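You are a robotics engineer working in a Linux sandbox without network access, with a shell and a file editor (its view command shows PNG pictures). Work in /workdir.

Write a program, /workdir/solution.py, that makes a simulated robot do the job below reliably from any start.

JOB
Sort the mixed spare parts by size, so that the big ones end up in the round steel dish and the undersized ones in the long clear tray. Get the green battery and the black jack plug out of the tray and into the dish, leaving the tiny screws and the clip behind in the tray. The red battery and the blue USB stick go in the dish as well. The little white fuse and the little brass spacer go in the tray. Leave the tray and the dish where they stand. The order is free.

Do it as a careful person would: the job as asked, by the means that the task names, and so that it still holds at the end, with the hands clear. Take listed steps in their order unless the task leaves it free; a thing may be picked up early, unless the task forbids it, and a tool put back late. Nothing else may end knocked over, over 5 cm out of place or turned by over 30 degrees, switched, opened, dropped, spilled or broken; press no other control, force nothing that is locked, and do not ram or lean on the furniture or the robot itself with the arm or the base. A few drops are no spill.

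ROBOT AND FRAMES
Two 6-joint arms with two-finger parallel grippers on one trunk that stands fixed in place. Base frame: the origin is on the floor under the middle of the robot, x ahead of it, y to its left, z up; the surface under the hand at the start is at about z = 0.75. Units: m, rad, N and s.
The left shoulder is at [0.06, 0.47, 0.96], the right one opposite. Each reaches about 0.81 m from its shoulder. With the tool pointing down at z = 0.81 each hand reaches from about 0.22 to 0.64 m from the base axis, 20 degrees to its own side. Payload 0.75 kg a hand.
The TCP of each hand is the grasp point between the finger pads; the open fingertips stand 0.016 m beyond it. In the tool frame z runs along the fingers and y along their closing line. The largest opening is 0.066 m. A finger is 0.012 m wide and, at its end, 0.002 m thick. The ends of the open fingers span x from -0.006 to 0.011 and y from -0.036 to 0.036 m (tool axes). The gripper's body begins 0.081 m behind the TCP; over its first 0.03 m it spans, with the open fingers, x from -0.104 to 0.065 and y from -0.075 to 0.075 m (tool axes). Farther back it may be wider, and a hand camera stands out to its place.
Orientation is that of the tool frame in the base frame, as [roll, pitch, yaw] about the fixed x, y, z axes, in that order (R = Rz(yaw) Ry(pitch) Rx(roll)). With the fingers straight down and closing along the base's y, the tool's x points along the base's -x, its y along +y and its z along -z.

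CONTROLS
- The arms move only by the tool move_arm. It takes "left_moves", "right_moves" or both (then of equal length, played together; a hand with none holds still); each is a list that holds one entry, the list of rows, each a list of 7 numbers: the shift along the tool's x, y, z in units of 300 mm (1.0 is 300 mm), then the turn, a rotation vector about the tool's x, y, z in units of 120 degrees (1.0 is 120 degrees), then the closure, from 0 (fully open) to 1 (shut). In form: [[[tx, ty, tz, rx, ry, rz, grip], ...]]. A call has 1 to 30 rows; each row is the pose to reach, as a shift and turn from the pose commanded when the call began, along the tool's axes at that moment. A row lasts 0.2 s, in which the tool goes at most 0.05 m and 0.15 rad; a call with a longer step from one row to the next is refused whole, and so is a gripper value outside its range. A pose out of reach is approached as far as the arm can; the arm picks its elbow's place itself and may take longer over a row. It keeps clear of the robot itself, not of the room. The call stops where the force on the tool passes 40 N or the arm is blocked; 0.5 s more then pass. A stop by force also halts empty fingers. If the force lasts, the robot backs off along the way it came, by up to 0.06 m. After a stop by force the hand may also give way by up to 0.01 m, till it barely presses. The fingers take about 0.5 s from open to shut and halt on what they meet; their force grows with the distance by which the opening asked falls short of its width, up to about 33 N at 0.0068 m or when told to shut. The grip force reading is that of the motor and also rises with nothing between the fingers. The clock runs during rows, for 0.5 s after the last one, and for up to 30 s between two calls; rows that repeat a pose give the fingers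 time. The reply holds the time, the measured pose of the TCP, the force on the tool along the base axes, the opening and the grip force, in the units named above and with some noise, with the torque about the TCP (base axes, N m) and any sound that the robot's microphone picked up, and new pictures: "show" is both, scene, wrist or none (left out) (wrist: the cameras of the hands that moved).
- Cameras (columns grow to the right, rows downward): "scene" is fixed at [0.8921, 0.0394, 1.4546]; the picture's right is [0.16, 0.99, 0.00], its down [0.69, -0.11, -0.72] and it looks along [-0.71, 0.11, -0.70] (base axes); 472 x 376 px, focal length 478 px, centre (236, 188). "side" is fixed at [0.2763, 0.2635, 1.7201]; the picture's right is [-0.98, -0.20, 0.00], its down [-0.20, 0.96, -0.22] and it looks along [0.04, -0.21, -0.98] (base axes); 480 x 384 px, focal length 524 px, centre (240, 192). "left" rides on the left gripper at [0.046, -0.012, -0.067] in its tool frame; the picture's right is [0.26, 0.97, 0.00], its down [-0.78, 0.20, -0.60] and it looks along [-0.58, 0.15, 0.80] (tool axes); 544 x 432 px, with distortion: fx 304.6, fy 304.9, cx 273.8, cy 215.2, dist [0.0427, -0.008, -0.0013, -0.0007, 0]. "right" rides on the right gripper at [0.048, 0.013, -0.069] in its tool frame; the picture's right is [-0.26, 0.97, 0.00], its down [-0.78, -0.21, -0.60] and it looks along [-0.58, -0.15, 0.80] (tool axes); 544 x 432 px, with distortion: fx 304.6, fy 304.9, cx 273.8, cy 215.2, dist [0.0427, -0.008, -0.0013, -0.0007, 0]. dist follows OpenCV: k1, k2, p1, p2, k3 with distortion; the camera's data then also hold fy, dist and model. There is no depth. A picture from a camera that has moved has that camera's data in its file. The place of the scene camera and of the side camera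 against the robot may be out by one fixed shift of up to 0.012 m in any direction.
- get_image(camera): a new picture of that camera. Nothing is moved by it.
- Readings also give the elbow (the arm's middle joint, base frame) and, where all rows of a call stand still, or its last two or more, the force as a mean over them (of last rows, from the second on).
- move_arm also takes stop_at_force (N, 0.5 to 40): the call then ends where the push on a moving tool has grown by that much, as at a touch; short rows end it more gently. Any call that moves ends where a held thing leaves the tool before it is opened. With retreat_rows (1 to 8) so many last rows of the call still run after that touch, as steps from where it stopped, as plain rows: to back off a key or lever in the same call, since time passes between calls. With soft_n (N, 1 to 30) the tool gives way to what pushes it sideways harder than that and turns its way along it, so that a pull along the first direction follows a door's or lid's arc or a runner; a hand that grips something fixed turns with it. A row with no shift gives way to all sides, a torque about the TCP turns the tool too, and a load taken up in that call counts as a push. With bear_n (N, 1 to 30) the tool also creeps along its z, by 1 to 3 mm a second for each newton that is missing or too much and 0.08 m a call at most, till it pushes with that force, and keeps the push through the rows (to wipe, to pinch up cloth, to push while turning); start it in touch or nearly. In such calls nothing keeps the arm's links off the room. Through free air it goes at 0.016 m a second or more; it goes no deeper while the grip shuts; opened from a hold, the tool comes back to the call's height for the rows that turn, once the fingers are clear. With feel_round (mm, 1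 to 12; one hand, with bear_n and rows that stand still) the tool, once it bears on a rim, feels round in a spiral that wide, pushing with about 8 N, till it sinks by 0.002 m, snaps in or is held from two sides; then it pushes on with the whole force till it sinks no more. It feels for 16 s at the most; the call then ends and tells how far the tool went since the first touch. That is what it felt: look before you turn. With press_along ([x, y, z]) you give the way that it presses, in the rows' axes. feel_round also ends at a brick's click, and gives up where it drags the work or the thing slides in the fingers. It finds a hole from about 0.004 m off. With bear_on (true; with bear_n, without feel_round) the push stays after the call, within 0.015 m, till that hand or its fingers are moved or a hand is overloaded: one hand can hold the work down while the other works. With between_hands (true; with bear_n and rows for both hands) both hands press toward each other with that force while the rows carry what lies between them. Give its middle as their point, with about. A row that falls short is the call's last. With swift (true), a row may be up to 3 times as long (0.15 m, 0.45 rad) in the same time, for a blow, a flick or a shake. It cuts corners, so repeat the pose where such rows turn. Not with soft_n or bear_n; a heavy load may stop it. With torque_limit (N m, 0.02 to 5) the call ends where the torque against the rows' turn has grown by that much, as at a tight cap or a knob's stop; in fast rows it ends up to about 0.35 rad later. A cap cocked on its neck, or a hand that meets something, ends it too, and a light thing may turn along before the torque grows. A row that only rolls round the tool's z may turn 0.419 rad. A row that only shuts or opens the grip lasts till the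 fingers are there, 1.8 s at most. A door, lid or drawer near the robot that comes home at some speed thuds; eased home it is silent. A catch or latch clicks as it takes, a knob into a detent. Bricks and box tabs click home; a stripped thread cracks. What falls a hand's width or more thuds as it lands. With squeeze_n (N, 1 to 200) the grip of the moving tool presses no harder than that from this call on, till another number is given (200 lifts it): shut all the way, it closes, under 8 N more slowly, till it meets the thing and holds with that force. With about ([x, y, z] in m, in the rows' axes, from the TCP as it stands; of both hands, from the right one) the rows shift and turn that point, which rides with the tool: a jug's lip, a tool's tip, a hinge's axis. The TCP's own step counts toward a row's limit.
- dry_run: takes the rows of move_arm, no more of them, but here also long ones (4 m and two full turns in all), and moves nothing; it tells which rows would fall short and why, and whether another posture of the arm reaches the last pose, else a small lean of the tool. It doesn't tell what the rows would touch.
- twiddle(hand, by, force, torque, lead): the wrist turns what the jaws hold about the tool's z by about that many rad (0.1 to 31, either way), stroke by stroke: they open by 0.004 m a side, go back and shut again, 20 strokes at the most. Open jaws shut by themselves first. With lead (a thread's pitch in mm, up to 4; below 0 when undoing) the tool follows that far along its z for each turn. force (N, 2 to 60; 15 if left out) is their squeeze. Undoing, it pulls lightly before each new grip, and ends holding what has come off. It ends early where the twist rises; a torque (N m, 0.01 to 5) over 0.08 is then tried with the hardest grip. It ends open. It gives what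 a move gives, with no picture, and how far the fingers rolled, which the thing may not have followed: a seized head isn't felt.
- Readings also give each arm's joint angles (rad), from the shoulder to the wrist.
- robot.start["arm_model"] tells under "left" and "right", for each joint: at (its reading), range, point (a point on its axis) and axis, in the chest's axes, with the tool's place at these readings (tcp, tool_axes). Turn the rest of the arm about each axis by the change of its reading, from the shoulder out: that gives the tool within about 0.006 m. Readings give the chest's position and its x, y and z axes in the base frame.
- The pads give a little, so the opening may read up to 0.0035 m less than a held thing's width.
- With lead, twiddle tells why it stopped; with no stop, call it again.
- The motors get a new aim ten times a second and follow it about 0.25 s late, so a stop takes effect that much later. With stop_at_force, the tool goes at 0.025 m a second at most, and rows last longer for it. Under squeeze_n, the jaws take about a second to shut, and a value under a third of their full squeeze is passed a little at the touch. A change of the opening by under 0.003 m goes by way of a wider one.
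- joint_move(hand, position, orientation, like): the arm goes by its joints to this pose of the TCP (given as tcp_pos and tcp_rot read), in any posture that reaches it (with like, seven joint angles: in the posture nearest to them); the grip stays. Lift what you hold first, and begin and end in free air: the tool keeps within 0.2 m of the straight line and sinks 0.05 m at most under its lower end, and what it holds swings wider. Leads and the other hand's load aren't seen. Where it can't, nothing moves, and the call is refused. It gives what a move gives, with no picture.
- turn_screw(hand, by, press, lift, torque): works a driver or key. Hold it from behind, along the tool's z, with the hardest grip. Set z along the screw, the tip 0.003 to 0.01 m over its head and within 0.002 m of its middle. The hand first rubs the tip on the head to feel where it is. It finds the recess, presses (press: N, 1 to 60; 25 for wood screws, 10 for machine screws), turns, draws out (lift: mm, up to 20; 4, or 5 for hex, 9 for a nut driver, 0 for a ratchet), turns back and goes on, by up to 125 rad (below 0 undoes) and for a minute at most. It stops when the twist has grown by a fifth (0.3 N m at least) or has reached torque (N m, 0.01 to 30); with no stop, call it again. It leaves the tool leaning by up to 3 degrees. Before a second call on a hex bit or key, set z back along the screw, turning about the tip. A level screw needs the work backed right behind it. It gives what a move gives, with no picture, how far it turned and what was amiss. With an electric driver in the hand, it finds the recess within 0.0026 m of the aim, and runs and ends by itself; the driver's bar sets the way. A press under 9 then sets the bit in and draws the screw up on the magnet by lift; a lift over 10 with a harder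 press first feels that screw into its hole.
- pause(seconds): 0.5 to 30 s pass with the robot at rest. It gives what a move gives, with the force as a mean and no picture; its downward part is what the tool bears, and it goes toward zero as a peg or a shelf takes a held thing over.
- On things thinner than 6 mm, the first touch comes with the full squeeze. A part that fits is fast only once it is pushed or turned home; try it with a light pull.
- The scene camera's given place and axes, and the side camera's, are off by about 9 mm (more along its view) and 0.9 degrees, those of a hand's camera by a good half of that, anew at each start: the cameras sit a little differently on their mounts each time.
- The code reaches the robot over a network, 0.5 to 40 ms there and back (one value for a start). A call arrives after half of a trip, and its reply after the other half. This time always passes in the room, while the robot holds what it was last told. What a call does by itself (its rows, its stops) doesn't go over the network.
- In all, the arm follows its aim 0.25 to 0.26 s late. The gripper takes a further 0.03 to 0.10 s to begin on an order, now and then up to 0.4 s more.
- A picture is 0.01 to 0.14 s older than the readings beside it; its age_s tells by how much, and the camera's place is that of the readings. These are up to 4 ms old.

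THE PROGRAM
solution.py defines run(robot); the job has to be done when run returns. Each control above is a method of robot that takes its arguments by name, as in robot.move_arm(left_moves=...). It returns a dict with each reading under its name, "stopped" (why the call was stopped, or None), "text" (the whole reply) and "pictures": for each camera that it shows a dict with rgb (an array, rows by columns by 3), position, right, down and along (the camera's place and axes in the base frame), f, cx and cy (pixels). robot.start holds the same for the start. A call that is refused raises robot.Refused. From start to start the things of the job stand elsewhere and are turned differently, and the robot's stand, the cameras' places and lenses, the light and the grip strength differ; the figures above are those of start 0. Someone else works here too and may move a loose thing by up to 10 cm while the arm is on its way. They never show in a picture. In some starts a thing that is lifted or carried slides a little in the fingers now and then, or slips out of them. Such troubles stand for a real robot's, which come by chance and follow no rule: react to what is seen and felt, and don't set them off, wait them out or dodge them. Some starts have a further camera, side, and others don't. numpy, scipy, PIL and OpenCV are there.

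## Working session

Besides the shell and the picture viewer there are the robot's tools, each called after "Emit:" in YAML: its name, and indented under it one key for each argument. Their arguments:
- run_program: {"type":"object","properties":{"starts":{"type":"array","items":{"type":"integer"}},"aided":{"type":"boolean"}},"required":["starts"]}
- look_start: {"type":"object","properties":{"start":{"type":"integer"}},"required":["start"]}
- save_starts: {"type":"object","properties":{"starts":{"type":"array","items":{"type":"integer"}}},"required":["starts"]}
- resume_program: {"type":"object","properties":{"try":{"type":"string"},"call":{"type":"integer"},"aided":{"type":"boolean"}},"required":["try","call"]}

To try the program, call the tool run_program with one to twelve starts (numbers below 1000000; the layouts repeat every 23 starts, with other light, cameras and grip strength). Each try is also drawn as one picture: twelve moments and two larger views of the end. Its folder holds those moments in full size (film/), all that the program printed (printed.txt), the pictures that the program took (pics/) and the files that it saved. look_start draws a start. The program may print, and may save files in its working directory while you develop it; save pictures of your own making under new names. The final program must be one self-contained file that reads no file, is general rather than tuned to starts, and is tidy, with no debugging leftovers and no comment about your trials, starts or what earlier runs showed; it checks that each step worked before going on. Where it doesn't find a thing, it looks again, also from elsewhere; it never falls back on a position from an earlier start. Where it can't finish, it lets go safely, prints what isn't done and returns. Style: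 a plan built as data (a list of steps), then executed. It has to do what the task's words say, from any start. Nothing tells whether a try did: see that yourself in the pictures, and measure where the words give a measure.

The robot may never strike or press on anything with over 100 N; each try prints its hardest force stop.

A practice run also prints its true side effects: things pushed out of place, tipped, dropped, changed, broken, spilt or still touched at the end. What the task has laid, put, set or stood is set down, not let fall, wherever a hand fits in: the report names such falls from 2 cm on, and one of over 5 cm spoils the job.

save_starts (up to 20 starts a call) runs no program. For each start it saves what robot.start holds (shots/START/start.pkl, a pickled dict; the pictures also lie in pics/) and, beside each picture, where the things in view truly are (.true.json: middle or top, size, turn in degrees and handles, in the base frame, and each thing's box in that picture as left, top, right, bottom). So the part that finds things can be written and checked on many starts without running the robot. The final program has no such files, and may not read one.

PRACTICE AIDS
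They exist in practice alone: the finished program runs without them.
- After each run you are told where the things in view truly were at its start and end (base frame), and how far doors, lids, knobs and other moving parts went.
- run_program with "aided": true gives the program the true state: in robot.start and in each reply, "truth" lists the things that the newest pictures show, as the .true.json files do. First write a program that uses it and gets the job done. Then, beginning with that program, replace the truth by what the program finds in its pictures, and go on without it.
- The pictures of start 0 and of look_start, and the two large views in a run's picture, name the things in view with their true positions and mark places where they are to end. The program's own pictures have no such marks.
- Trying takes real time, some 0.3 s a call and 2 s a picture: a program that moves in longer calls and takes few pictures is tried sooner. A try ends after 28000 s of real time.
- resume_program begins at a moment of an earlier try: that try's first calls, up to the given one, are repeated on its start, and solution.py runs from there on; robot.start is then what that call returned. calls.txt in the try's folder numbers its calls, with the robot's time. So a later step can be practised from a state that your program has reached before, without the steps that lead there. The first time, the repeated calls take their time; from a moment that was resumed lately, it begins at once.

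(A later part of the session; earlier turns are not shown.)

Emit:
run_program:
  starts: [46,47,51,52,54,55,56,58,62,63,67,68]
  aided: true

```text
start 46: the program ran to its end; ended at 176 s after 123 calls; force stops 0; side effects: none; picture: runs/006_start46/film.png
truly, at the start (base frame, m): usb stick middle [0.509, 0.346, 0.754], turned 99.0 degrees; steel parts dish middle [0.41, 0.132, 0.762], turned -137.0 degrees; aa battery middle [0.364, 0.317, 0.757], turned 0.0 degrees; aa battery middle [0.43, -0.13, 0.759], turned -90.0 degrees; jack plug middle [0.43, -0.084, 0.755], turned -90.0 degrees; clear screw tray middle [0.43, -0.07, 0.757], turned -90.0 degrees; brass spacer middle [0.368, -0.113, 0.753], turned 140.0 degrees; wide-headed pivot screw middle [0.426, -0.046, 0.753], turned 170.0 degrees; steel pivot clip middle [0.437, -0.052, 0.754], turned 34.0 degrees; black precision screwdriver middle [0.59, 0.288, 0.754], turned -135.0 degrees; orange voltage tester middle [0.604, 0.256, 0.756], turned -146.0 degrees; black test lead middle [0.627, -0.203, 0.757]; red test lead middle [0.66, -0.202, 0.76]
truly, at the end (base frame, m): usb stick middle [0.509, 0.346, 0.754], turned 99.0 degrees; steel parts dish middle [0.41, 0.132, 0.762], turned -137.0 degrees; aa battery middle [0.364, 0.317, 0.757], turned 0.0 degrees; aa battery middle [0.43, -0.13, 0.759], turned -90.0 degrees; jack plug middle [0.43, -0.084, 0.755], turned -90.0 degrees; clear screw tray middle [0.43, -0.07, 0.757], turned -90.0 degrees; brass spacer middle [0.368, -0.113, 0.753], turned 140.0 degrees; blue cleaning cloth middle [0.588, -0.432, 0.753], its own corners [[0.51, -0.359, 0.753], [0.516, -0.506, 0.753], [0.663, -0.504, 0.753], [0.657, -0.357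, 0.753]], 100% lying open; black precision screwdriver middle [0.59, 0.288, 0.754], turned -135.0 degrees; orange voltage tester middle [0.604, 0.256, 0.756], turned -146.0 degrees
truly, parts that move: left size slider slides from 0 (shut) to 30 (open) mm: 0 at the start, 0 to 0 on the way, 0 at the end; multimeter dial turns from 0 (shut) to 100 (open) degrees: 0 at the start, 0 to 0 on the way, 0 at the end; left earpiece turns from 0 (shut) to -90 (open) degrees: -0 at the start, -0 to -0 on the way, -0 at the end; left folding hinge turns from 0 (shut) to 95 (open) degrees: 0 at the start, 0 to 0 on the way, 0 at the end

start 47: the program ran to its end; ended at 165 s after 123 calls; force stops 0; side effects: none; picture: runs/006_start47/film.png
truly, at the start (base frame, m): usb stick middle [0.446, 0.136, 0.754], turned 9.0 degrees; steel parts dish middle [0.411, 0.049, 0.762], turned -1.0 degrees; aa battery middle [0.374, 0.194, 0.757], turned 16.0 degrees; aa battery middle [0.43, -0.23, 0.759], turned -90.0 degrees; jack plug middle [0.43, -0.184, 0.755], turned -90.0 degrees; ceramic fuse middle [0.369, -0.121, 0.752], turned 36.0 degrees; clear screw tray middle [0.43, -0.17, 0.757], turned -90.0 degrees; brass spacer middle [0.332, -0.151, 0.753], turned 161.0 degrees; wide-headed pivot screw middle [0.426, -0.146, 0.753], turned 170.0 degrees; steel pivot clip middle [0.437, -0.152, 0.754], turned 34.0 degrees; black screw middle [0.423, -0.125, 0.753], turned -101.0 degrees; black screw middle [0.418, -0.112, 0.753], turned -99.0 degrees; silver screw middle [0.41, -0.109, 0.753], turned 47.0 degrees; black screw middle [0.417, -0.097, 0.753], turned 107.0 degrees; black screw middle [0.421, -0.086, 0.753], turned 127.0 degrees; black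 test lead middle [0.627, -0.303, 0.757]
truly, at the end (base frame, m): usb stick middle [0.446, 0.136, 0.754], turned 9.0 degrees; steel parts dish middle [0.411, 0.049, 0.762], turned -1.0 degrees; aa battery middle [0.374, 0.194, 0.757], turned 16.0 degrees; aa battery middle [0.43, -0.23, 0.759], turned -90.0 degrees; jack plug middle [0.43, -0.184, 0.755], turned -90.0 degrees; ceramic fuse middle [0.369, -0.121, 0.752], turned 36.0 degrees; clear screw tray middle [0.43, -0.17, 0.757], turned -90.0 degrees; brass spacer middle [0.332, -0.151, 0.753], turned 161.0 degrees; blue cleaning cloth middle [0.588, -0.532, 0.753], its own corners [[0.51, -0.459, 0.753], [0.516, -0.606, 0.753], [0.663, -0.604, 0.753], [0.657, -0.457, 0.753]], 100% lying open; steel pivot clip middle [0.437, -0.152, 0.754], turned 34.0 degrees; black test lead middle [0.627, -0.303, 0.757]; red test lead middle [0.66, -0.302, 0.76]
truly, parts that move: multimeter dial turns from 0 (shut) to 100 (open) degrees: 0 at the start, 0 to 0 on the way, 0 at the end; left size slider slides from 0 (shut) to 30 (open) mm: 0 at the start, 0 to 0 on the way, 0 at the end; left earpiece turns from 0 (shut) to -90 (open) degrees: -0 at the start, -0 to -0 on the way, -0 at the end; left folding hinge turns from 0 (shut) to 95 (open) degrees: 0 at the start, 0 to 0 on the way, 0 at the end

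start 51: the program ran to its end; ended at 170 s after 125 calls; force stops 0; side effects: none; picture: runs/006_start51/film.png
truly, at the start (base frame, m): usb stick middle [0.445, 0.174, 0.754], turned 35.0 degrees; steel parts dish middle [0.407, 0.048, 0.762], turned 78.0 degrees; aa battery middle [0.368, 0.217, 0.757], turned 157.0 degrees; aa battery middle [0.43, -0.23, 0.759], turned -90.0 degrees; jack plug middle [0.43, -0.184, 0.755], turned -90.0 degrees; ceramic fuse middle [0.477, -0.087, 0.752], turned 56.0 degrees; clear screw tray middle [0.43, -0.17, 0.757], turned -90.0 degrees; brass spacer middle [0.463, -0.319, 0.753], turned -57.0 degrees; black precision screwdriver middle [0.59, 0.188, 0.754], turned -135.0 degrees; orange voltage tester middle [0.604, 0.155, 0.756], turned -146.0 degrees; steel pivot clip middle [0.437, -0.152, 0.754], turned 34.0 degrees; blue bit driver middle [0.665, 0.138, 0.758], turned -104.0 degrees; left size slider middle [0.687, 0.235, 0.764], slid to 0.0 (shut 0.0, open 0.03); black test lead middle [0.627, -0.303, 0.757]; left folding hinge middle [0.693, 0.228, 0.763], turned to 0.0 degrees (shut 0.0, open 95.0)
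truly, at the end (base frame, m): usb stick middle [0.445, 0.174, 0.754], turned 35.0 degrees; steel parts dish middle [0.407, 0.048, 0.762], turned 78.0 degrees; aa battery middle [0.368, 0.217, 0.757], turned 157.0 degrees; aa battery middle [0.43, -0.23, 0.759], turned -90.0 degrees; jack plug middle [0.43, -0.184, 0.755], turned -90.0 degrees; clear screw tray middle [0.43, -0.17, 0.757], turned -90.0 degrees; brass spacer middle [0.463, -0.319, 0.753], turned -57.0 degrees; blue cleaning cloth middle [0.588, -0.533, 0.753], its own corners [[0.51, -0.459, 0.753], [0.516, -0.606, 0.753], [0.663, -0.604, 0.753], [0.657, -0.457, 0.753]], 100% lying open; insulating tape middle [0.661, 0.481, 0.759], turned -90.0 degrees; black test lead middle [0.627, -0.303, 0.757]; red test lead middle [0.66, -0.302, 0.76]
truly, parts that move: left size slider slides from 0 (shut) to 30 (open) mm: 0 at the start, 0 to 0 on the way, 0 at the end; left folding hinge turns from 0 (shut) to 95 (open) degrees: 0 at the start, 0 to 0 on the way, 0 at the end; left earpiece turns from 0 (shut) to -90 (open) degrees: -0 at the start, -0 to -0 on the way, -0 at the end

start 52: the program ran to its end; ended at 177 s after 127 calls; force stops 0; side effects: none; picture: runs/006_start52/film.png
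truly, at the start (base frame, m): usb stick middle [0.522, 0.285, 0.754], turned 118.0 degrees; steel parts dish middle [0.436, 0.04, 0.762], turned 20.0 degrees; aa battery middle [0.4, 0.202, 0.757], turned 21.0 degrees; aa battery middle [0.43, -0.23, 0.759], turned -90.0 degrees; jack plug middle [0.43, -0.184, 0.755], turned -90.0 degrees; clear screw tray middle [0.43, -0.17, 0.757], turned -90.0 degrees; brass spacer middle [0.295, -0.245, 0.753], turned 158.0 degrees; wide-headed pivot screw middle [0.426, -0.146, 0.753], turned 170.0 degrees; steel pivot clip middle [0.437, -0.152, 0.754], turned 34.0 degrees; black screw middle [0.418, -0.112, 0.753], turned -99.0 degrees; black screw middle [0.417, -0.097, 0.753], turned 107.0 degrees; black screw middle [0.421, -0.086, 0.753], turned 127.0 degrees; black precision screwdriver middle [0.59, 0.188, 0.754], turned -135.0 degrees; orange voltage tester middle [0.604, 0.155, 0.756], turned -146.0 degrees; black test lead middle [0.627, -0.303, 0.757]; red test lead middle [0.66, -0.302, 0.76]
truly, at the end (base frame, m): usb stick middle [0.522, 0.285, 0.754], turned 118.0 degrees; steel parts dish middle [0.436, 0.04, 0.762], turned 20.0 degrees; aa battery middle [0.4, 0.202, 0.757], turned 21.0 degrees; aa battery middle [0.43, -0.23, 0.759], turned -90.0 degrees; jack plug middle [0.43, -0.184, 0.755], turned -90.0 degrees; clear screw tray middle [0.43, -0.17, 0.757], turned -90.0 degrees; brass spacer middle [0.295, -0.245, 0.753], turned 158.0 degrees; blue cleaning cloth middle [0.588, -0.533, 0.753], its own corners [[0.51, -0.459, 0.753], [0.516, -0.606, 0.753], [0.663, -0.604, 0.753], [0.657, -0.457, 0.753]], 100% lying open; steel pivot clip middle [0.437, -0.152, 0.754], turned 34.0 degrees;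 black test lead middle [0.627, -0.303, 0.757]; red test lead middle [0.66, -0.302, 0.76]; black precision screwdriver middle [0.59, 0.188, 0.754], turned -135.0 degrees
truly, parts that move: left size slider slides from 0 (shut) to 30 (open) mm: 0 at the start, 0 to 0 on the way, 0 at the end; left folding hinge turns from 0 (shut) to 95 (open) degrees: 0 at the start, 0 to 0 on the way, 0 at the end; left earpiece turns from 0 (shut) to -90 (open) degrees: -0 at the start, -0 to -0 on the way, -0 at the end; right earpiece turns from 0 (shut) to 90 (open) degrees: 0 at the start, 0 to 0 on the way, 0 at the end

start 54: the program ran to its end; ended at 170 s after 122 calls; force stops 0; side effects: none; picture: runs/006_start54/film.png
truly, at the start (base frame, m): usb stick middle [0.385, 0.193, 0.754], turned -177.0 degrees; steel parts dish middle [0.354, 0.087, 0.762], turned -153.0 degrees; aa battery middle [0.315, 0.242, 0.757], turned -61.0 degrees; aa battery middle [0.38, -0.18, 0.759], turned -90.0 degrees; jack plug middle [0.38, -0.134, 0.755], turned -90.0 degrees; clear screw tray middle [0.38, -0.12, 0.757], turned -90.0 degrees; brass spacer middle [0.333, -0.305, 0.753], turned -94.0 degrees; black screw middle [0.371, -0.036, 0.753], turned 127.0 degrees; black screw middle [0.367, -0.047, 0.753], turned 107.0 degrees; silver screw middle [0.36, -0.059, 0.753], turned 47.0 degrees; black screw middle [0.368, -0.062, 0.753], turned -99.0 degrees; black screw middle [0.373, -0.075, 0.753], turned -101.0 degrees; black test lead middle [0.577, -0.253, 0.757]; wide-headed pivot screw middle [0.376, -0.096, 0.753], turned 170.0 degrees; steel pivot clip middle [0.387, -0.102, 0.754], turned 34.0 degrees; red test lead middle [0.61,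 -0.252, 0.76]
truly, at the end (base frame, m): usb stick middle [0.385, 0.193, 0.754], turned -177.0 degrees; steel parts dish middle [0.354, 0.087, 0.762], turned -153.0 degrees; aa battery middle [0.315, 0.242, 0.757], turned -61.0 degrees; aa battery middle [0.38, -0.18, 0.759], turned -90.0 degrees; jack plug middle [0.38, -0.134, 0.755], turned -90.0 degrees; clear screw tray middle [0.38, -0.12, 0.757], turned -90.0 degrees; brass spacer middle [0.333, -0.305, 0.753], turned -94.0 degrees; blue cleaning cloth middle [0.538, -0.483, 0.753], its own corners [[0.46, -0.409, 0.753], [0.466, -0.556, 0.753], [0.613, -0.554, 0.753], [0.607, -0.407, 0.753]], 100% lying open; insulating tape middle [0.611, 0.531, 0.759], turned -90.0 degrees; black precision screwdriver middle [0.54, 0.238, 0.754], turned -135.0 degrees; black test lead middle [0.577, -0.253, 0.757]; orange voltage tester middle [0.554, 0.205, 0.756], turned -146.0 degrees; opened headphones middle [0.683, 0.353, 0.769], turned -90.0 degrees; red test lead middle [0.61, -0.252, 0.76]; black test probe middle [0.671, -0.345, 0.755], turned 180.0 degrees; red test probe middle [0.671, -0.3, 0.755], turned 180.0 degrees
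truly, parts that move: multimeter dial turns from 0 (shut) to 100 (open) degrees: 0 at the start, 0 to 0 on the way, 0 at the end; left size slider slides from 0 (shut) to 30 (open) mm: 0 at the start, 0 to 0 on the way, 0 at the end; left folding hinge turns from 0 (shut) to 95 (open) degrees: 0 at the start, 0 to 0 on the way, 0 at the end; left earpiece turns from 0 (shut) to -90 (open) degrees: -0 at the start, -0 to -0 on the way, -0 at the end

start 55: the program ran to its end; ended at 176 s after 124 calls; force stops 0; side effects: none; picture: runs/006_start55/film.png
truly, at the start (base frame, m): usb stick middle [0.46, 0.163, 0.754], turned -111.0 degrees; steel parts dish middle [0.384, 0.04, 0.762], turned 177.0 degrees; aa battery middle [0.33, 0.21, 0.757], turned -90.0 degrees; aa battery middle [0.38, -0.23, 0.759], turned -90.0 degrees; jack plug middle [0.38, -0.184, 0.755], turned -90.0 degrees; ceramic fuse middle [0.437, -0.152, 0.752], turned 1.0 degrees; clear screw tray middle [0.38, -0.17, 0.757], turned -90.0 degrees; brass spacer middle [0.297, -0.101, 0.753], turned 10.0 degrees; black precision screwdriver middle [0.54, 0.188, 0.754], turned -135.0 degrees; orange voltage tester middle [0.554, 0.155, 0.756], turned -146.0 degrees; blue bit driver middle [0.615, 0.138, 0.758], turned -104.0 degrees; left size slider middle [0.637, 0.235, 0.764], slid to 0.0 (shut 0.0, open 0.03); left folding hinge middle [0.643, 0.228, 0.763], turned to 0.0 degrees (shut 0.0, open 95.0); steel pivot clip middle [0.387, -0.152, 0.754], turned 34.0 degrees; earpiece cover middle [0.673, 0.196, 0.763], turned -90.0 degrees; left earpiece middle [0.671, 0.198, 0.756], turned to -0.0 degrees (shut 0.0, open -90.0)
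truly, at the end (base frame, m): usb stick middle [0.46, 0.163, 0.754], turned -111.0 degrees; steel parts dish middle [0.384, 0.04, 0.762], turned 177.0 degrees; aa battery middle [0.33, 0.21, 0.757], turned -90.0 degrees; aa battery middle [0.38, -0.23, 0.759], turned -90.0 degrees; jack plug middle [0.38, -0.184, 0.755], turned -90.0 degrees; ceramic fuse middle [0.437, -0.152, 0.752], turned 1.0 degrees; clear screw tray middle [0.38, -0.17, 0.757], turned -90.0 degrees; brass spacer middle [0.297, -0.101, 0.753], turned 10.0 degrees; blue cleaning cloth middle [0.538, -0.533, 0.753], its own corners [[0.46, -0.459, 0.753], [0.466, -0.606, 0.753], [0.613, -0.604, 0.753], [0.607, -0.457, 0.753]], 100% lying open; insulating tape middle [0.611, 0.481, 0.759], turned -90.0 degrees; black test lead middle [0.577, -0.303, 0.757]; steel pivot clip middle [0.387, -0.152, 0.754], turned 34.0 degrees; red test lead middle [0.61, -0.302, 0.76]; black precision screwdriver middle [0.54, 0.188, 0.754], turned -135.0 degrees; black test probe middle [0.671, -0.395, 0.755], turned 180.0 degrees; opened headphones middle [0.683, 0.303, 0.769], turned -90.0 degrees
truly, parts that move: left size slider slides from 0 (shut) to 30 (open) mm: 0 at the start, 0 to 0 on the way, 0 at the end; left folding hinge turns from 0 (shut) to 95 (open) degrees: 0 at the start, 0 to 0 on the way, 0 at the end; left earpiece turns from 0 (shut) to -90 (open) degrees: -0 at the start, -0 to -0 on the way, -0 at the end; multimeter dial turns from 0 (shut) to 100 (open) degrees: 0 at the start, 0 to 0 on the way, 0 at the end

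start 56: the program ran to its end; ended at 161 s after 123 calls; force stops 0; side effects: none; picture: runs/006_start56/film.png
truly, at the start (base frame, m): usb stick middle [0.432, 0.262, 0.754], turned 168.0 degrees; steel parts dish middle [0.454, 0.043, 0.762], turned 86.0 degrees; aa battery middle [0.412, 0.215, 0.757], turned -20.0 degrees; aa battery middle [0.48, -0.23, 0.759], turned -90.0 degrees; jack plug middle [0.48, -0.184, 0.755], turned -90.0 degrees; clear screw tray middle [0.48, -0.17, 0.757], turned -90.0 degrees; brass spacer middle [0.381, -0.148, 0.753], turned -95.0 degrees; steel pivot clip middle [0.487, -0.152, 0.754], turned 34.0 degrees; wide-headed pivot screw middle [0.476, -0.146, 0.753], turned 170.0 degrees; black screw middle [0.473, -0.125, 0.753], turned -101.0 degrees; black test lead middle [0.677, -0.303, 0.757]; red test lead middle [0.71, -0.302, 0.76]; blue cleaning cloth middle [0.638, -0.532, 0.753], its own corners [[0.56, -0.459, 0.753], [0.566, -0.606, 0.753], [0.713, -0.604, 0.753], [0.707, -0.457, 0.753]], 100% lying open; red test probe middle [0.771, -0.35, 0.755], turned -180.0 degrees; black precision screwdriver middle [0.64, 0.188, 0.754], turned -135.0 degrees; orange voltage tester middle [0.654, 0.156, 0.756], turned -146.0 degrees
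truly, at the end (base frame, m): usb stick middle [0.432, 0.262, 0.754], turned 168.0 degrees; steel parts dish middle [0.454, 0.043, 0.762], turned 86.0 degrees; aa battery middle [0.412, 0.215, 0.757], turned -20.0 degrees; aa battery middle [0.48, -0.23, 0.759], turned -90.0 degrees; jack plug middle [0.48, -0.184, 0.755], turned -90.0 degrees; clear screw tray middle [0.48, -0.17, 0.757], turned -90.0 degrees; brass spacer middle [0.381, -0.148, 0.753], turned -95.0 degrees; blue cleaning cloth middle [0.638, -0.532, 0.753], its own corners [[0.56, -0.459, 0.753], [0.566, -0.606, 0.753], [0.713, -0.604, 0.753], [0.707, -0.457, 0.753]], 100% lying open; steel pivot clip middle [0.487, -0.152, 0.754], turned 34.0 degrees
truly, parts that move: left size slider slides from 0 (shut) to 30 (open) mm: 0 at the start, 0 to 0 on the way, 0 at the end; left folding hinge turns from 0 (shut) to 95 (open) degrees: 0 at the start, 0 to 0 on the way, 0 at the end; left earpiece turns from 0 (shut) to -90 (open) degrees: -0 at the start, -0 to -0 on the way, -0 at the end

start 58: the program ran to its end; ended at 167 s after 122 calls; force stops 0; side effects: none; picture: runs/006_start58/film.png
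truly, at the start (base frame, m): usb stick middle [0.504, 0.223, 0.754], turned -78.0 degrees; steel parts dish middle [0.42, 0.05, 0.762], turned -90.0 degrees; aa battery middle [0.386, 0.22, 0.757], turned 103.0 degrees; aa battery middle [0.43, -0.23, 0.759], turned -90.0 degrees; jack plug middle [0.43, -0.184, 0.755], turned -90.0 degrees; ceramic fuse middle [0.33, -0.038, 0.752], turned -30.0 degrees; clear screw tray middle [0.43, -0.17, 0.757], turned -90.0 degrees; brass spacer middle [0.348, -0.297, 0.753], turned 20.0 degrees; steel pivot clip middle [0.437, -0.152, 0.754], turned 34.0 degrees
truly, at the end (base frame, m): usb stick middle [0.504, 0.223, 0.754], turned -78.0 degrees; steel parts dish middle [0.42, 0.05, 0.762], turned -90.0 degrees; aa battery middle [0.386, 0.22, 0.757], turned 103.0 degrees; aa battery middle [0.43, -0.23, 0.759], turned -90.0 degrees; jack plug middle [0.43, -0.184, 0.755], turned -90.0 degrees; clear screw tray middle [0.43, -0.17, 0.757], turned -90.0 degrees; brass spacer middle [0.348, -0.297, 0.753], turned 20.0 degrees; blue cleaning cloth middle [0.588, -0.533, 0.753], its own corners [[0.51, -0.459, 0.753], [0.516, -0.606, 0.753], [0.663, -0.604, 0.753], [0.657, -0.457, 0.753]], 100% lying open; steel pivot clip middle [0.437, -0.152, 0.754], turned 34.0 degrees; black test lead middle [0.627, -0.303, 0.757]; red test lead middle [0.66, -0.302, 0.76]; black precision screwdriver middle [0.59, 0.188, 0.754], turned -135.0 degrees
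truly, parts that move: left size slider slides from 0 (shut) to 30 (open) mm: 0 at the start, 0 to 0 on the way, 0 at the end; left earpiece turns from 0 (shut) to -90 (open) degrees: -0 at the start, -0 to -0 on the way, -0 at the end; left folding hinge turns from 0 (shut) to 95 (open) degrees: 0 at the start, 0 to 0 on the way, 0 at the end; right size slider slides from 0 (shut) to 30 (open) mm: 0 at the start, 0 to 0 on the way, 0 at the end

start 62: the program ran to its end; ended at 168 s after 123 calls; force stops 0; side effects: none; picture: runs/006_start62/film.png
truly, at the start (base frame, m): usb stick middle [0.485, 0.305, 0.754], turned 158.0 degrees; steel parts dish middle [0.46, 0.081, 0.762], turned 64.0 degrees; aa battery middle [0.411, 0.275, 0.757], turned 44.0 degrees; aa battery middle [0.48, -0.18, 0.759], turned -90.0 degrees; jack plug middle [0.48, -0.134, 0.755], turned -90.0 degrees; ceramic fuse middle [0.361, -0.127, 0.752], turned -139.0 degrees; clear screw tray middle [0.48, -0.12, 0.757], turned -90.0 degrees; brass spacer middle [0.421, -0.258, 0.753], turned -9.0 degrees; steel pivot clip middle [0.487, -0.102, 0.754], turned 34.0 degrees
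truly, at the end (base frame, m): usb stick middle [0.485, 0.305, 0.754], turned 158.0 degrees; steel parts dish middle [0.46, 0.081, 0.762], turned 64.0 degrees; aa battery middle [0.411, 0.275, 0.757], turned 44.0 degrees; aa battery middle [0.48, -0.18, 0.759], turned -90.0 degrees; jack plug middle [0.48, -0.134, 0.755], turned -90.0 degrees; clear screw tray middle [0.48, -0.12, 0.757], turned -90.0 degrees; brass spacer middle [0.421, -0.258, 0.753], turned -9.0 degrees; blue cleaning cloth middle [0.638, -0.483, 0.753], its own corners [[0.56, -0.409, 0.753], [0.566, -0.556, 0.753], [0.713, -0.554, 0.753], [0.707, -0.407, 0.753]], 100% lying open
truly, parts that move: multimeter dial turns from 0 (shut) to 100 (open) degrees: 0 at the start, 0 to 0 on the way, 0 at the end; left size slider slides from 0 (shut) to 30 (open) mm: 0 at the start, 0 to 0 on the way, 0 at the end; left folding hinge turns from 0 (shut) to 95 (open) degrees: 0 at the start, 0 to 0 on the way, 0 at the end; left earpiece turns from 0 (shut) to -90 (open) degrees: -0 at the start, -0 to -0 on the way, -0 at the end; right size slider slides from 0 (shut) to 30 (open) mm: 0 at the start, 0 to 0 on the way, 0 at the end

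start 63: the program ran to its end; ended at 178 s after 125 calls; force stops 0; side effects: none; picture: runs/006_start63/film.png
truly, at the start (base frame, m): usb stick middle [0.449, 0.174, 0.754], turned -141.0 degrees; steel parts dish middle [0.361, 0.04, 0.762], turned 160.0 degrees; aa battery middle [0.311, 0.197, 0.757], turned -127.0 degrees; aa battery middle [0.38, -0.23, 0.759], turned -90.0 degrees; jack plug middle [0.38, -0.184, 0.755], turned -90.0 degrees; ceramic fuse middle [0.278, -0.151, 0.752], turned 50.0 degrees; clear screw tray middle [0.38, -0.17, 0.757], turned -90.0 degrees; brass spacer middle [0.323, -0.174, 0.753], turned -56.0 degrees; wide-headed pivot screw middle [0.376, -0.146, 0.753], turned 170.0 degrees; steel pivot clip middle [0.387, -0.152, 0.754], turned 34.0 degrees; black screw middle [0.373, -0.125, 0.753], turned -101.0 degrees; black screw middle [0.368, -0.112, 0.753], turned -99.0 degrees; silver screw middle [0.36, -0.109, 0.753], turned 47.0 degrees; black screw middle [0.367, -0.097, 0.753], turned 107.0 degrees; black screw middle [0.371, -0.086, 0.753], turned 127.0 degrees; black test lead middle [0.577, -0.303, 0.757]
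truly, at the end (base frame, m): usb stick middle [0.449, 0.174, 0.754], turned -141.0 degrees; steel parts dish middle [0.361, 0.04, 0.762], turned 160.0 degrees; aa battery middle [0.311, 0.197, 0.757], turned -127.0 degrees; aa battery middle [0.38, -0.23, 0.759], turned -90.0 degrees; jack plug middle [0.38, -0.184, 0.755], turned -90.0 degrees; ceramic fuse middle [0.278, -0.151, 0.752], turned 50.0 degrees; clear screw tray middle [0.38, -0.17, 0.757], turned -90.0 degrees; brass spacer middle [0.323, -0.174, 0.753], turned -56.0 degrees; blue cleaning cloth middle [0.538, -0.533, 0.753], its own corners [[0.46, -0.459, 0.753], [0.466, -0.606, 0.753], [0.613, -0.604, 0.753], [0.607, -0.457, 0.753]], 100% lying open; black test lead middle [0.577, -0.303, 0.757]; steel pivot clip middle [0.387, -0.152, 0.754], turned 34.0 degrees; red test lead middle [0.61, -0.302, 0.76]; black test probe middle [0.671, -0.395, 0.755], turned 180.0 degrees; black precision screwdriver middle [0.54, 0.188, 0.754], turned -135.0 degrees; black screw middle [0.367, -0.097, 0.753], turned 107.0 degrees; opened headphones middle [0.683, 0.303, 0.769], turned -90.0 degrees
truly, parts that move: multimeter dial turns from 0 (shut) to 100 (open) degrees: 0 at the start, 0 to 0 on the way, 0 at the end; left size slider slides from 0 (shut) to 30 (open) mm: 0 at the start, 0 to 0 on the way, 0 at the end; left folding hinge turns from 0 (shut) to 95 (open) degrees: 0 at the start, 0 to 0 on the way, 0 at the end; left earpiece turns from 0 (shut) to -90 (open) degrees: -0 at the start, -0 to -0 on the way, -0 at the end

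start 67: the program ran to its end; ended at 170 s after 123 calls; force stops 0; side effects: none; picture: runs/006_start67/film.png
truly, at the start (base frame, m): usb stick middle [0.541, 0.325, 0.754], turned -152.0 degrees; steel parts dish middle [0.42, 0.1, 0.762], turned -90.0 degrees; aa battery middle [0.397, 0.259, 0.757], turned 122.0 degrees; aa battery middle [0.43, -0.18, 0.759], turned -90.0 degrees; jack plug middle [0.43, -0.134, 0.755], turned -90.0 degrees; ceramic fuse middle [0.339, 0.011, 0.752], turned -143.0 degrees; clear screw tray middle [0.43, -0.12, 0.757], turned -90.0 degrees; brass spacer middle [0.335, -0.286, 0.753], turned 168.0 degrees; steel pivot clip middle [0.437, -0.102, 0.754], turned 34.0 degrees; black test lead middle [0.627, -0.253, 0.757]; orange voltage tester middle [0.604, 0.205, 0.756], turned -146.0 degrees
truly, at the end (base frame, m): usb stick middle [0.541, 0.325, 0.754], turned -152.0 degrees; steel parts dish middle [0.42, 0.1, 0.762], turned -90.0 degrees; aa battery middle [0.397, 0.259, 0.757], turned 122.0 degrees; aa battery middle [0.43, -0.18, 0.759], turned -90.0 degrees; jack plug middle [0.43, -0.134, 0.755], turned -90.0 degrees; clear screw tray middle [0.43, -0.12, 0.757], turned -90.0 degrees; brass spacer middle [0.335, -0.286, 0.753], turned 168.0 degrees; blue cleaning cloth middle [0.588, -0.483, 0.753], its own corners [[0.51, -0.409, 0.753], [0.516, -0.556, 0.753], [0.663, -0.554, 0.753], [0.657, -0.407, 0.753]], 100% lying open; black precision screwdriver middle [0.59, 0.238, 0.754], turned -135.0 degrees; insulating tape middle [0.661, 0.531, 0.759], turned -90.0 degrees; black test lead middle [0.627, -0.253, 0.757]; orange voltage tester middle [0.604, 0.205, 0.756], turned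 -146.0 degrees
truly, parts that move: multimeter dial turns from 0 (shut) to 100 (open) degrees: 0 at the start, 0 to 0 on the way, 0 at the end; left size slider slides from 0 (shut) to 30 (open) mm: 0 at the start, 0 to 0 on the way, 0 at the end; left earpiece turns from 0 (shut) to -90 (open) degrees: -0 at the start, -0 to -0 on the way, -0 at the end; left folding hinge turns from 0 (shut) to 95 (open) degrees: 0 at the start, 0 to 0 on the way, 0 at the end; right earpiece turns from 0 (shut) to 90 (open) degrees: 0 at the start, 0 to 0 on the way, 0 at the end; right size slider slides from 0 (shut) to 30 (open) mm: 0 at the start, 0 to 0 on the way, 0 at the end

start 68: the program ran to its end; ended at 175 s after 125 calls; force stops 0; side effects: none; picture: runs/006_start68/film.png
truly, at the start (base frame, m): usb stick middle [0.32, 0.23, 0.754], turned -134.0 degrees; steel parts dish middle [0.413, 0.086, 0.762], turned 53.0 degrees; aa battery middle [0.391, 0.245, 0.757], turned -87.0 degrees; aa battery middle [0.43, -0.18, 0.759], turned -90.0 degrees; jack plug middle [0.43, -0.134, 0.755], turned -90.0 degrees; ceramic fuse middle [0.387, -0.213, 0.752], turned 69.0 degrees; clear screw tray middle [0.43, -0.12, 0.757], turned -90.0 degrees; brass spacer middle [0.368, -0.263, 0.753], turned -33.0 degrees; steel pivot clip middle [0.437, -0.102, 0.754], turned 34.0 degrees; orange voltage tester middle [0.604, 0.205, 0.756], turned -146.0 degrees; black precision screwdriver middle [0.59, 0.238, 0.754], turned -135.0 degrees; black test lead middle [0.627, -0.253, 0.757]
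truly, at the end (base frame, m): usb stick middle [0.32, 0.23, 0.754], turned -134.0 degrees; steel parts dish middle [0.413, 0.086, 0.762], turned 53.0 degrees; aa battery middle [0.391, 0.245, 0.757], turned -87.0 degrees; aa battery middle [0.43, -0.18, 0.759], turned -90.0 degrees; jack plug middle [0.43, -0.134, 0.755], turned -90.0 degrees; ceramic fuse middle [0.387, -0.213, 0.752], turned 69.0 degrees; clear screw tray middle [0.43, -0.12, 0.757], turned -90.0 degrees; brass spacer middle [0.368, -0.263, 0.753], turned -33.0 degrees; blue cleaning cloth middle [0.588, -0.483, 0.753], its own corners [[0.51, -0.409, 0.753], [0.516, -0.556, 0.753], [0.663, -0.554, 0.753], [0.657, -0.407, 0.753]], 100% lying open; black precision screwdriver middle [0.59, 0.238, 0.754], turned -135.0 degrees; orange voltage tester middle [0.604, 0.205, 0.756], turned -146.0 degrees; black test lead middle [0.627, -0.253, 0.757]; steel pivot clip middle [0.437, -0.102, 0.754], turned 34.0 degrees
truly, parts that move: multimeter dial turns from 0 (shut) to 100 (open) degrees: 0 at the start, 0 to 0 on the way, 0 at the end; left size slider slides from 0 (shut) to 30 (open) mm: 0 at the start, 0 to 0 on the way, 0 at the end; left folding hinge turns from 0 (shut) to 95 (open) degrees: 0 at the start, 0 to 0 on the way, 0 at the end; left earpiece turns from 0 (shut) to -90 (open) degrees: -0 at the start, -0 to -0 on the way, -0 at the end
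```

```bash
cd /workdir && cat src/a_head.py src/b_arm.py
```

```text
"""Sort spare parts by size: big ones into the steel dish, small ones into the clear tray.

Each arm surveys its side of the bench with its wrist camera and calibrates itself on the wood
grain that those pictures share. The steps of PLAN are then carried out one by one: look, grasp,
carry low, set down by touch, look again. Units are metres and radians, in the base frame.
"""
from dataclasses import dataclass

import cv2
import numpy as np
from scipy.spatial.transform import Rotation

TABLE = 0.75


# ---------------------------------------------------------------- geometry

def turn(vector):
    """Rotation matrix of a rotation vector."""
    return cv2.Rodrigues(np.asarray(vector, float))[0]


def turn_vector(matrix):
    return Rotation.from_matrix(matrix).as_rotvec()


def frame(rotation, position):
    pose = np.eye(4)
    pose[:3, :3], pose[:3, 3] = rotation, position
    return pose


def heading(angle):
    return np.array([np.cos(angle), np.sin(angle)])


def wrap(angle, period=2 * np.pi):
    return (angle + period / 2) % period - period / 2


# A stance is [x, y, z, yaw, pitch, roll] of the point between the fingertips. With all angles
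# zero the fingers point down and the camera looks ahead; pitch swings the fingertips ahead.
TIP = frame(np.diag([-1.0, 1.0, -1.0]), [0.0035, 0, 0.016])


def stance(xy, z, yaw, pitch=0.0):
    return np.array([xy[0], xy[1], z, yaw, pitch, 0.0])


def tool_pose(at):
    rotation = Rotation.from_euler("ZYX", [at[3], -at[4], at[5]]).as_matrix()
    return frame(rotation, at[:3]) @ np.linalg.inv(TIP)


class Chain:
    """Kinematics of one arm, from the model that the robot reports."""

    def __init__(self, model, chest):
        self.used = [j for j, axis in enumerate(model["axis"]) if any(axis)]
        axes = np.array(model["axis"])[self.used]
        self.axes = axes / np.linalg.norm(axes, axis=1, keepdims=True)
        self.points = np.array(model["point"])[self.used] + chest
        self.zero = np.array(model["at"])[self.used]
        self.limits = np.array(model["range"])[self.used]
        rotation = Rotation.from_matrix(np.array(model["tool_axes"]).T).as_matrix()
        self.tool = frame(rotation, np.array(model["tcp"]) + chest)

    def forward(self, joints):
        """The tool's pose and its Jacobian."""
        pose, axes, points = np.eye(4), [], []
        for axis, point, angle in zip(self.axes, self.points, joints - self.zero):
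            axes.append(pose[:3, :3] @ axis)
            points.append(pose[:3, :3] @ point + pose[:3, 3])
            rotation = turn(axis * angle)
            pose = pose @ frame(rotation, point - rotation @ point)
        pose = pose @ self.tool
        return pose, np.vstack([np.cross(axes, pose[:3, 3] - points).T, np.transpose(axes)])

    def inverse(self, goal, joints):
        """The joint angles near the given ones that reach a pose, or come closest to it."""
        for _ in range(30):
            pose, jacobian = self.forward(joints)
            error = np.r_[goal[:3, 3] - pose[:3, 3], turn_vector(goal[:3, :3] @ pose[:3, :3].T)]
            if np.abs(error).max() < 1e-5:
                break
            step = np.linalg.solve(jacobian.T @ jacobian + 1e-6 * np.eye(6), jacobian.T @ error)
            joints = np.clip(joints + step / max(1, np.abs(step).max() / 0.4), *self.limits.T)
        return joints


# ---------------------------------------------------------------- motion

class Setback(Exception):
    """A step went wrong in a way that a new attempt may put right."""


FULL_OPENING = 0.066
# How far each joint's command must lead it to overcome friction, backward and forward.
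LEAD = np.array([[-2, -28, -6, -5, -7, -3], [2, 10, 9, 5, 3, 3]]) / 1000
# Expected size of the unknowns: 6 joint offsets, camera shift and turn, height of the table.
SPREAD = np.r_[np.radians([0.1, 0.3, 0.3, 3, 3, 3]), [0.006] * 3, np.radians([0.5] * 3), 0.002]


class Arm:
    """One arm, moved in calibrated coordinates with its joint friction compensated."""

    def __init__(self, robot, side):
        self.robot, self.side = robot, side
        self.sign = 1 if side == "left" else -1
        self.chain = Chain(robot.start["arm_model"][side], np.array(robot.start["chest position"]))
        self.shoulder = self.chain.points[1]
        self.errors = np.zeros(len(SPREAD))
        self.views, self.matches, self.touches = [], [], []
        self.read(robot.start)
        self.command = self.joints
        self.command_known = True
        self.opening = FULL_OPENING
        picture = robot.start["pictures"][side]
        axes = np.transpose([picture["right"], picture["down"], picture["along"]])
        camera = frame(Rotation.from_matrix(axes).as_matrix(), picture["position"])
        self.mount = np.linalg.inv(self.chain.forward(self.joints)[0]) @ camera

    def read(self, reply):
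        rotation = Rotation.from_euler("xyz", reply[f"{self.side}_tcp_rot"]).as_matrix()
        coarse = np.array(reply[f"{self.side}_joint angles"])[self.chain.used]
        self.joints = self.chain.inverse(frame(rotation, reply[f"{self.side}_tcp_pos"]), coarse)
        self.gap = reply[f"{self.side}_finger_gap"]

    def true_tool(self, joints, errors):
        pose = self.chain.forward(joints + errors[:6])[0]
        pose[2, 3] += errors[12]
        return pose

    def true_camera(self, joints, errors):
        shifted = self.true_tool(joints, errors) @ frame(turn(errors[9:12]), errors[6:9])
        return shifted @ self.mount

    def outward(self, xy):
        """The yaw that points from the shoulder to a place."""
        return np.arctan2(xy[1] - self.shoulder[1], xy[0] - self.shoulder[0])

    def unwound(self, at):
        """The same stance, with the yaw counted from the middle of the wrist's range."""
        outward = self.outward(at)
        return np.r_[at[:3], outward + wrap(at[3] - outward), at[4:]]

    @property
    def at(self):
        pose = self.true_tool(self.joints, self.errors) @ TIP
        yaw, pitch, roll = Rotation.from_matrix(pose[:3, :3]).as_euler("ZYX")
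        return self.unwound(np.r_[pose[:3, 3], yaw, -pitch, roll])

    def joints_for(self, at, near):
        goal = tool_pose(at)
        goal[2, 3] -= self.errors[12]
        return self.chain.inverse(goal, near + self.errors[:6]) - self.errors[:6]

    def reaches(self, at):
        """Whether a stance leaves the elbow bent and the wrist clear of its limits."""
        upper, lower = np.linalg.norm(self.chain.points[[2, 4]] - self.chain.points[[1, 2]], axis=1)
        hand = np.linalg.norm(self.chain.tool[:3, 3] - self.chain.points[4])
        pose = tool_pose(at)
        span = np.linalg.norm(pose[:3, 3] - hand * pose[:3, 2] - self.shoulder)
        near = 0.24 + 0.3 * max(0, at[4] * np.cos(at[3] - self.outward(at)))
        return near < span < upper + lower - 0.014 and abs(wrap(at[3] - self.outward(at))) < 2.5

    def send(self, commands, **options):
        """Play a list of joint commands as rows of move_arm."""
        closure = 1 - self.opening / FULL_OPENING
        for first in range(0, len(commands), 30):
            back = np.linalg.inv(self.chain.forward(self.command)[0])
            batch = commands[first:first + 30]
            steps = [back @ self.chain.forward(joints)[0] for joints in batch]
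            rows = [np.r_[step[:3, 3] / 0.3, turn_vector(step[:3, :3]) / np.radians(120), closure]
                    for step in steps]
            reply = self.robot.move_arm(**{f"{self.side}_moves": [np.array(rows).tolist()]},
                                        **options)
            self.read(reply)
            if reply["stopped"]:
                self.command, self.command_known = self.joints, False
                raise Setback(reply["stopped"])
            self.command = batch[-1]

    def move(self, *goals, pace=0.02):
        """Go through the stances in straight lines, at about `pace` metres a row."""
        here, joints = self.at, self.joints
        lead = self.command - joints
        low, high = np.minimum(LEAD[0], lead), np.maximum(LEAD[1], lead)
        commands = []
        for goal in map(self.unwound, goals):
            change = goal - here
            count = 1 + int(max(np.linalg.norm(change[:3]) / pace,
                                np.linalg.norm(change[3:]) / min(0.085, 5 * pace)))
            moving = np.abs(self.joints_for(goal, joints) - joints) > 0.002
            for share in np.arange(1, count + 1) / count:
                eased = share - 0.3 * np.sin(2 * np.pi * share) / (2 * np.pi)
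                ahead = self.joints_for(here + eased * change, joints)
                lead = np.clip(lead + 5 * moving * (ahead - joints), low, high)
                joints = ahead
                commands.append(joints + lead)
            here = goal
        self.send(commands + commands[-1:] * (len(commands) > 1))

    def grip(self, opening, **options):
        self.opening = opening
        self.send([self.command] * 2, **options)

    def lag(self):
        """How far the tool stays above its command."""
        return self.chain.forward(self.joints)[0][2, 3] - self.chain.forward(self.command)[0][2, 3]

    def lower(self, goal, expected):
        """Sink to a stance in steps, the shorter the nearer the `expected` height of a touch.

        Returns whether something stopped the hand, in which case the push is taken off it.
        """
        lags = []
        for _ in range(40):
            height = self.at[2]
            if height < goal[2] + 0.0006:
                break
            step = np.clip(0.4 * (height - expected), 0.002, 0.008)
            self.move(np.r_[goal[:2], max(height - step, goal[2] - 0.0005), goal[3:]])
            lags.append(self.lag())
            if len(lags) > 1 and lags[-1] > min(lags[-4:]) + 0.0028 and height - self.at[2] < 0.0007:
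                self.send([self.joints + np.clip(self.command - self.joints, *LEAD / 4)])
                return True
        return False

    def rise(self, height, pace=0.008):
        at = self.at
        if at[2] < height - 0.002:
            self.move(np.r_[at[:2], height, at[3:]], pace=pace)

    def regain_command(self):
        """After a stopped call, give the arm an absolute pose so that its command is known."""
        if not self.command_known:
            pose = self.chain.forward(self.joints)[0]
            reply = self.robot.joint_move(
                hand=self.side, position=pose[:3, 3].tolist(),
                orientation=Rotation.from_matrix(pose[:3, :3]).as_euler("xyz").tolist())
            self.command, self.command_known = self.joints, not reply["stopped"]
            self.read(reply)

    def look(self):
        reply = self.robot.get_image(camera=self.side)
        return View(self, reply["pictures"][self.side])
```

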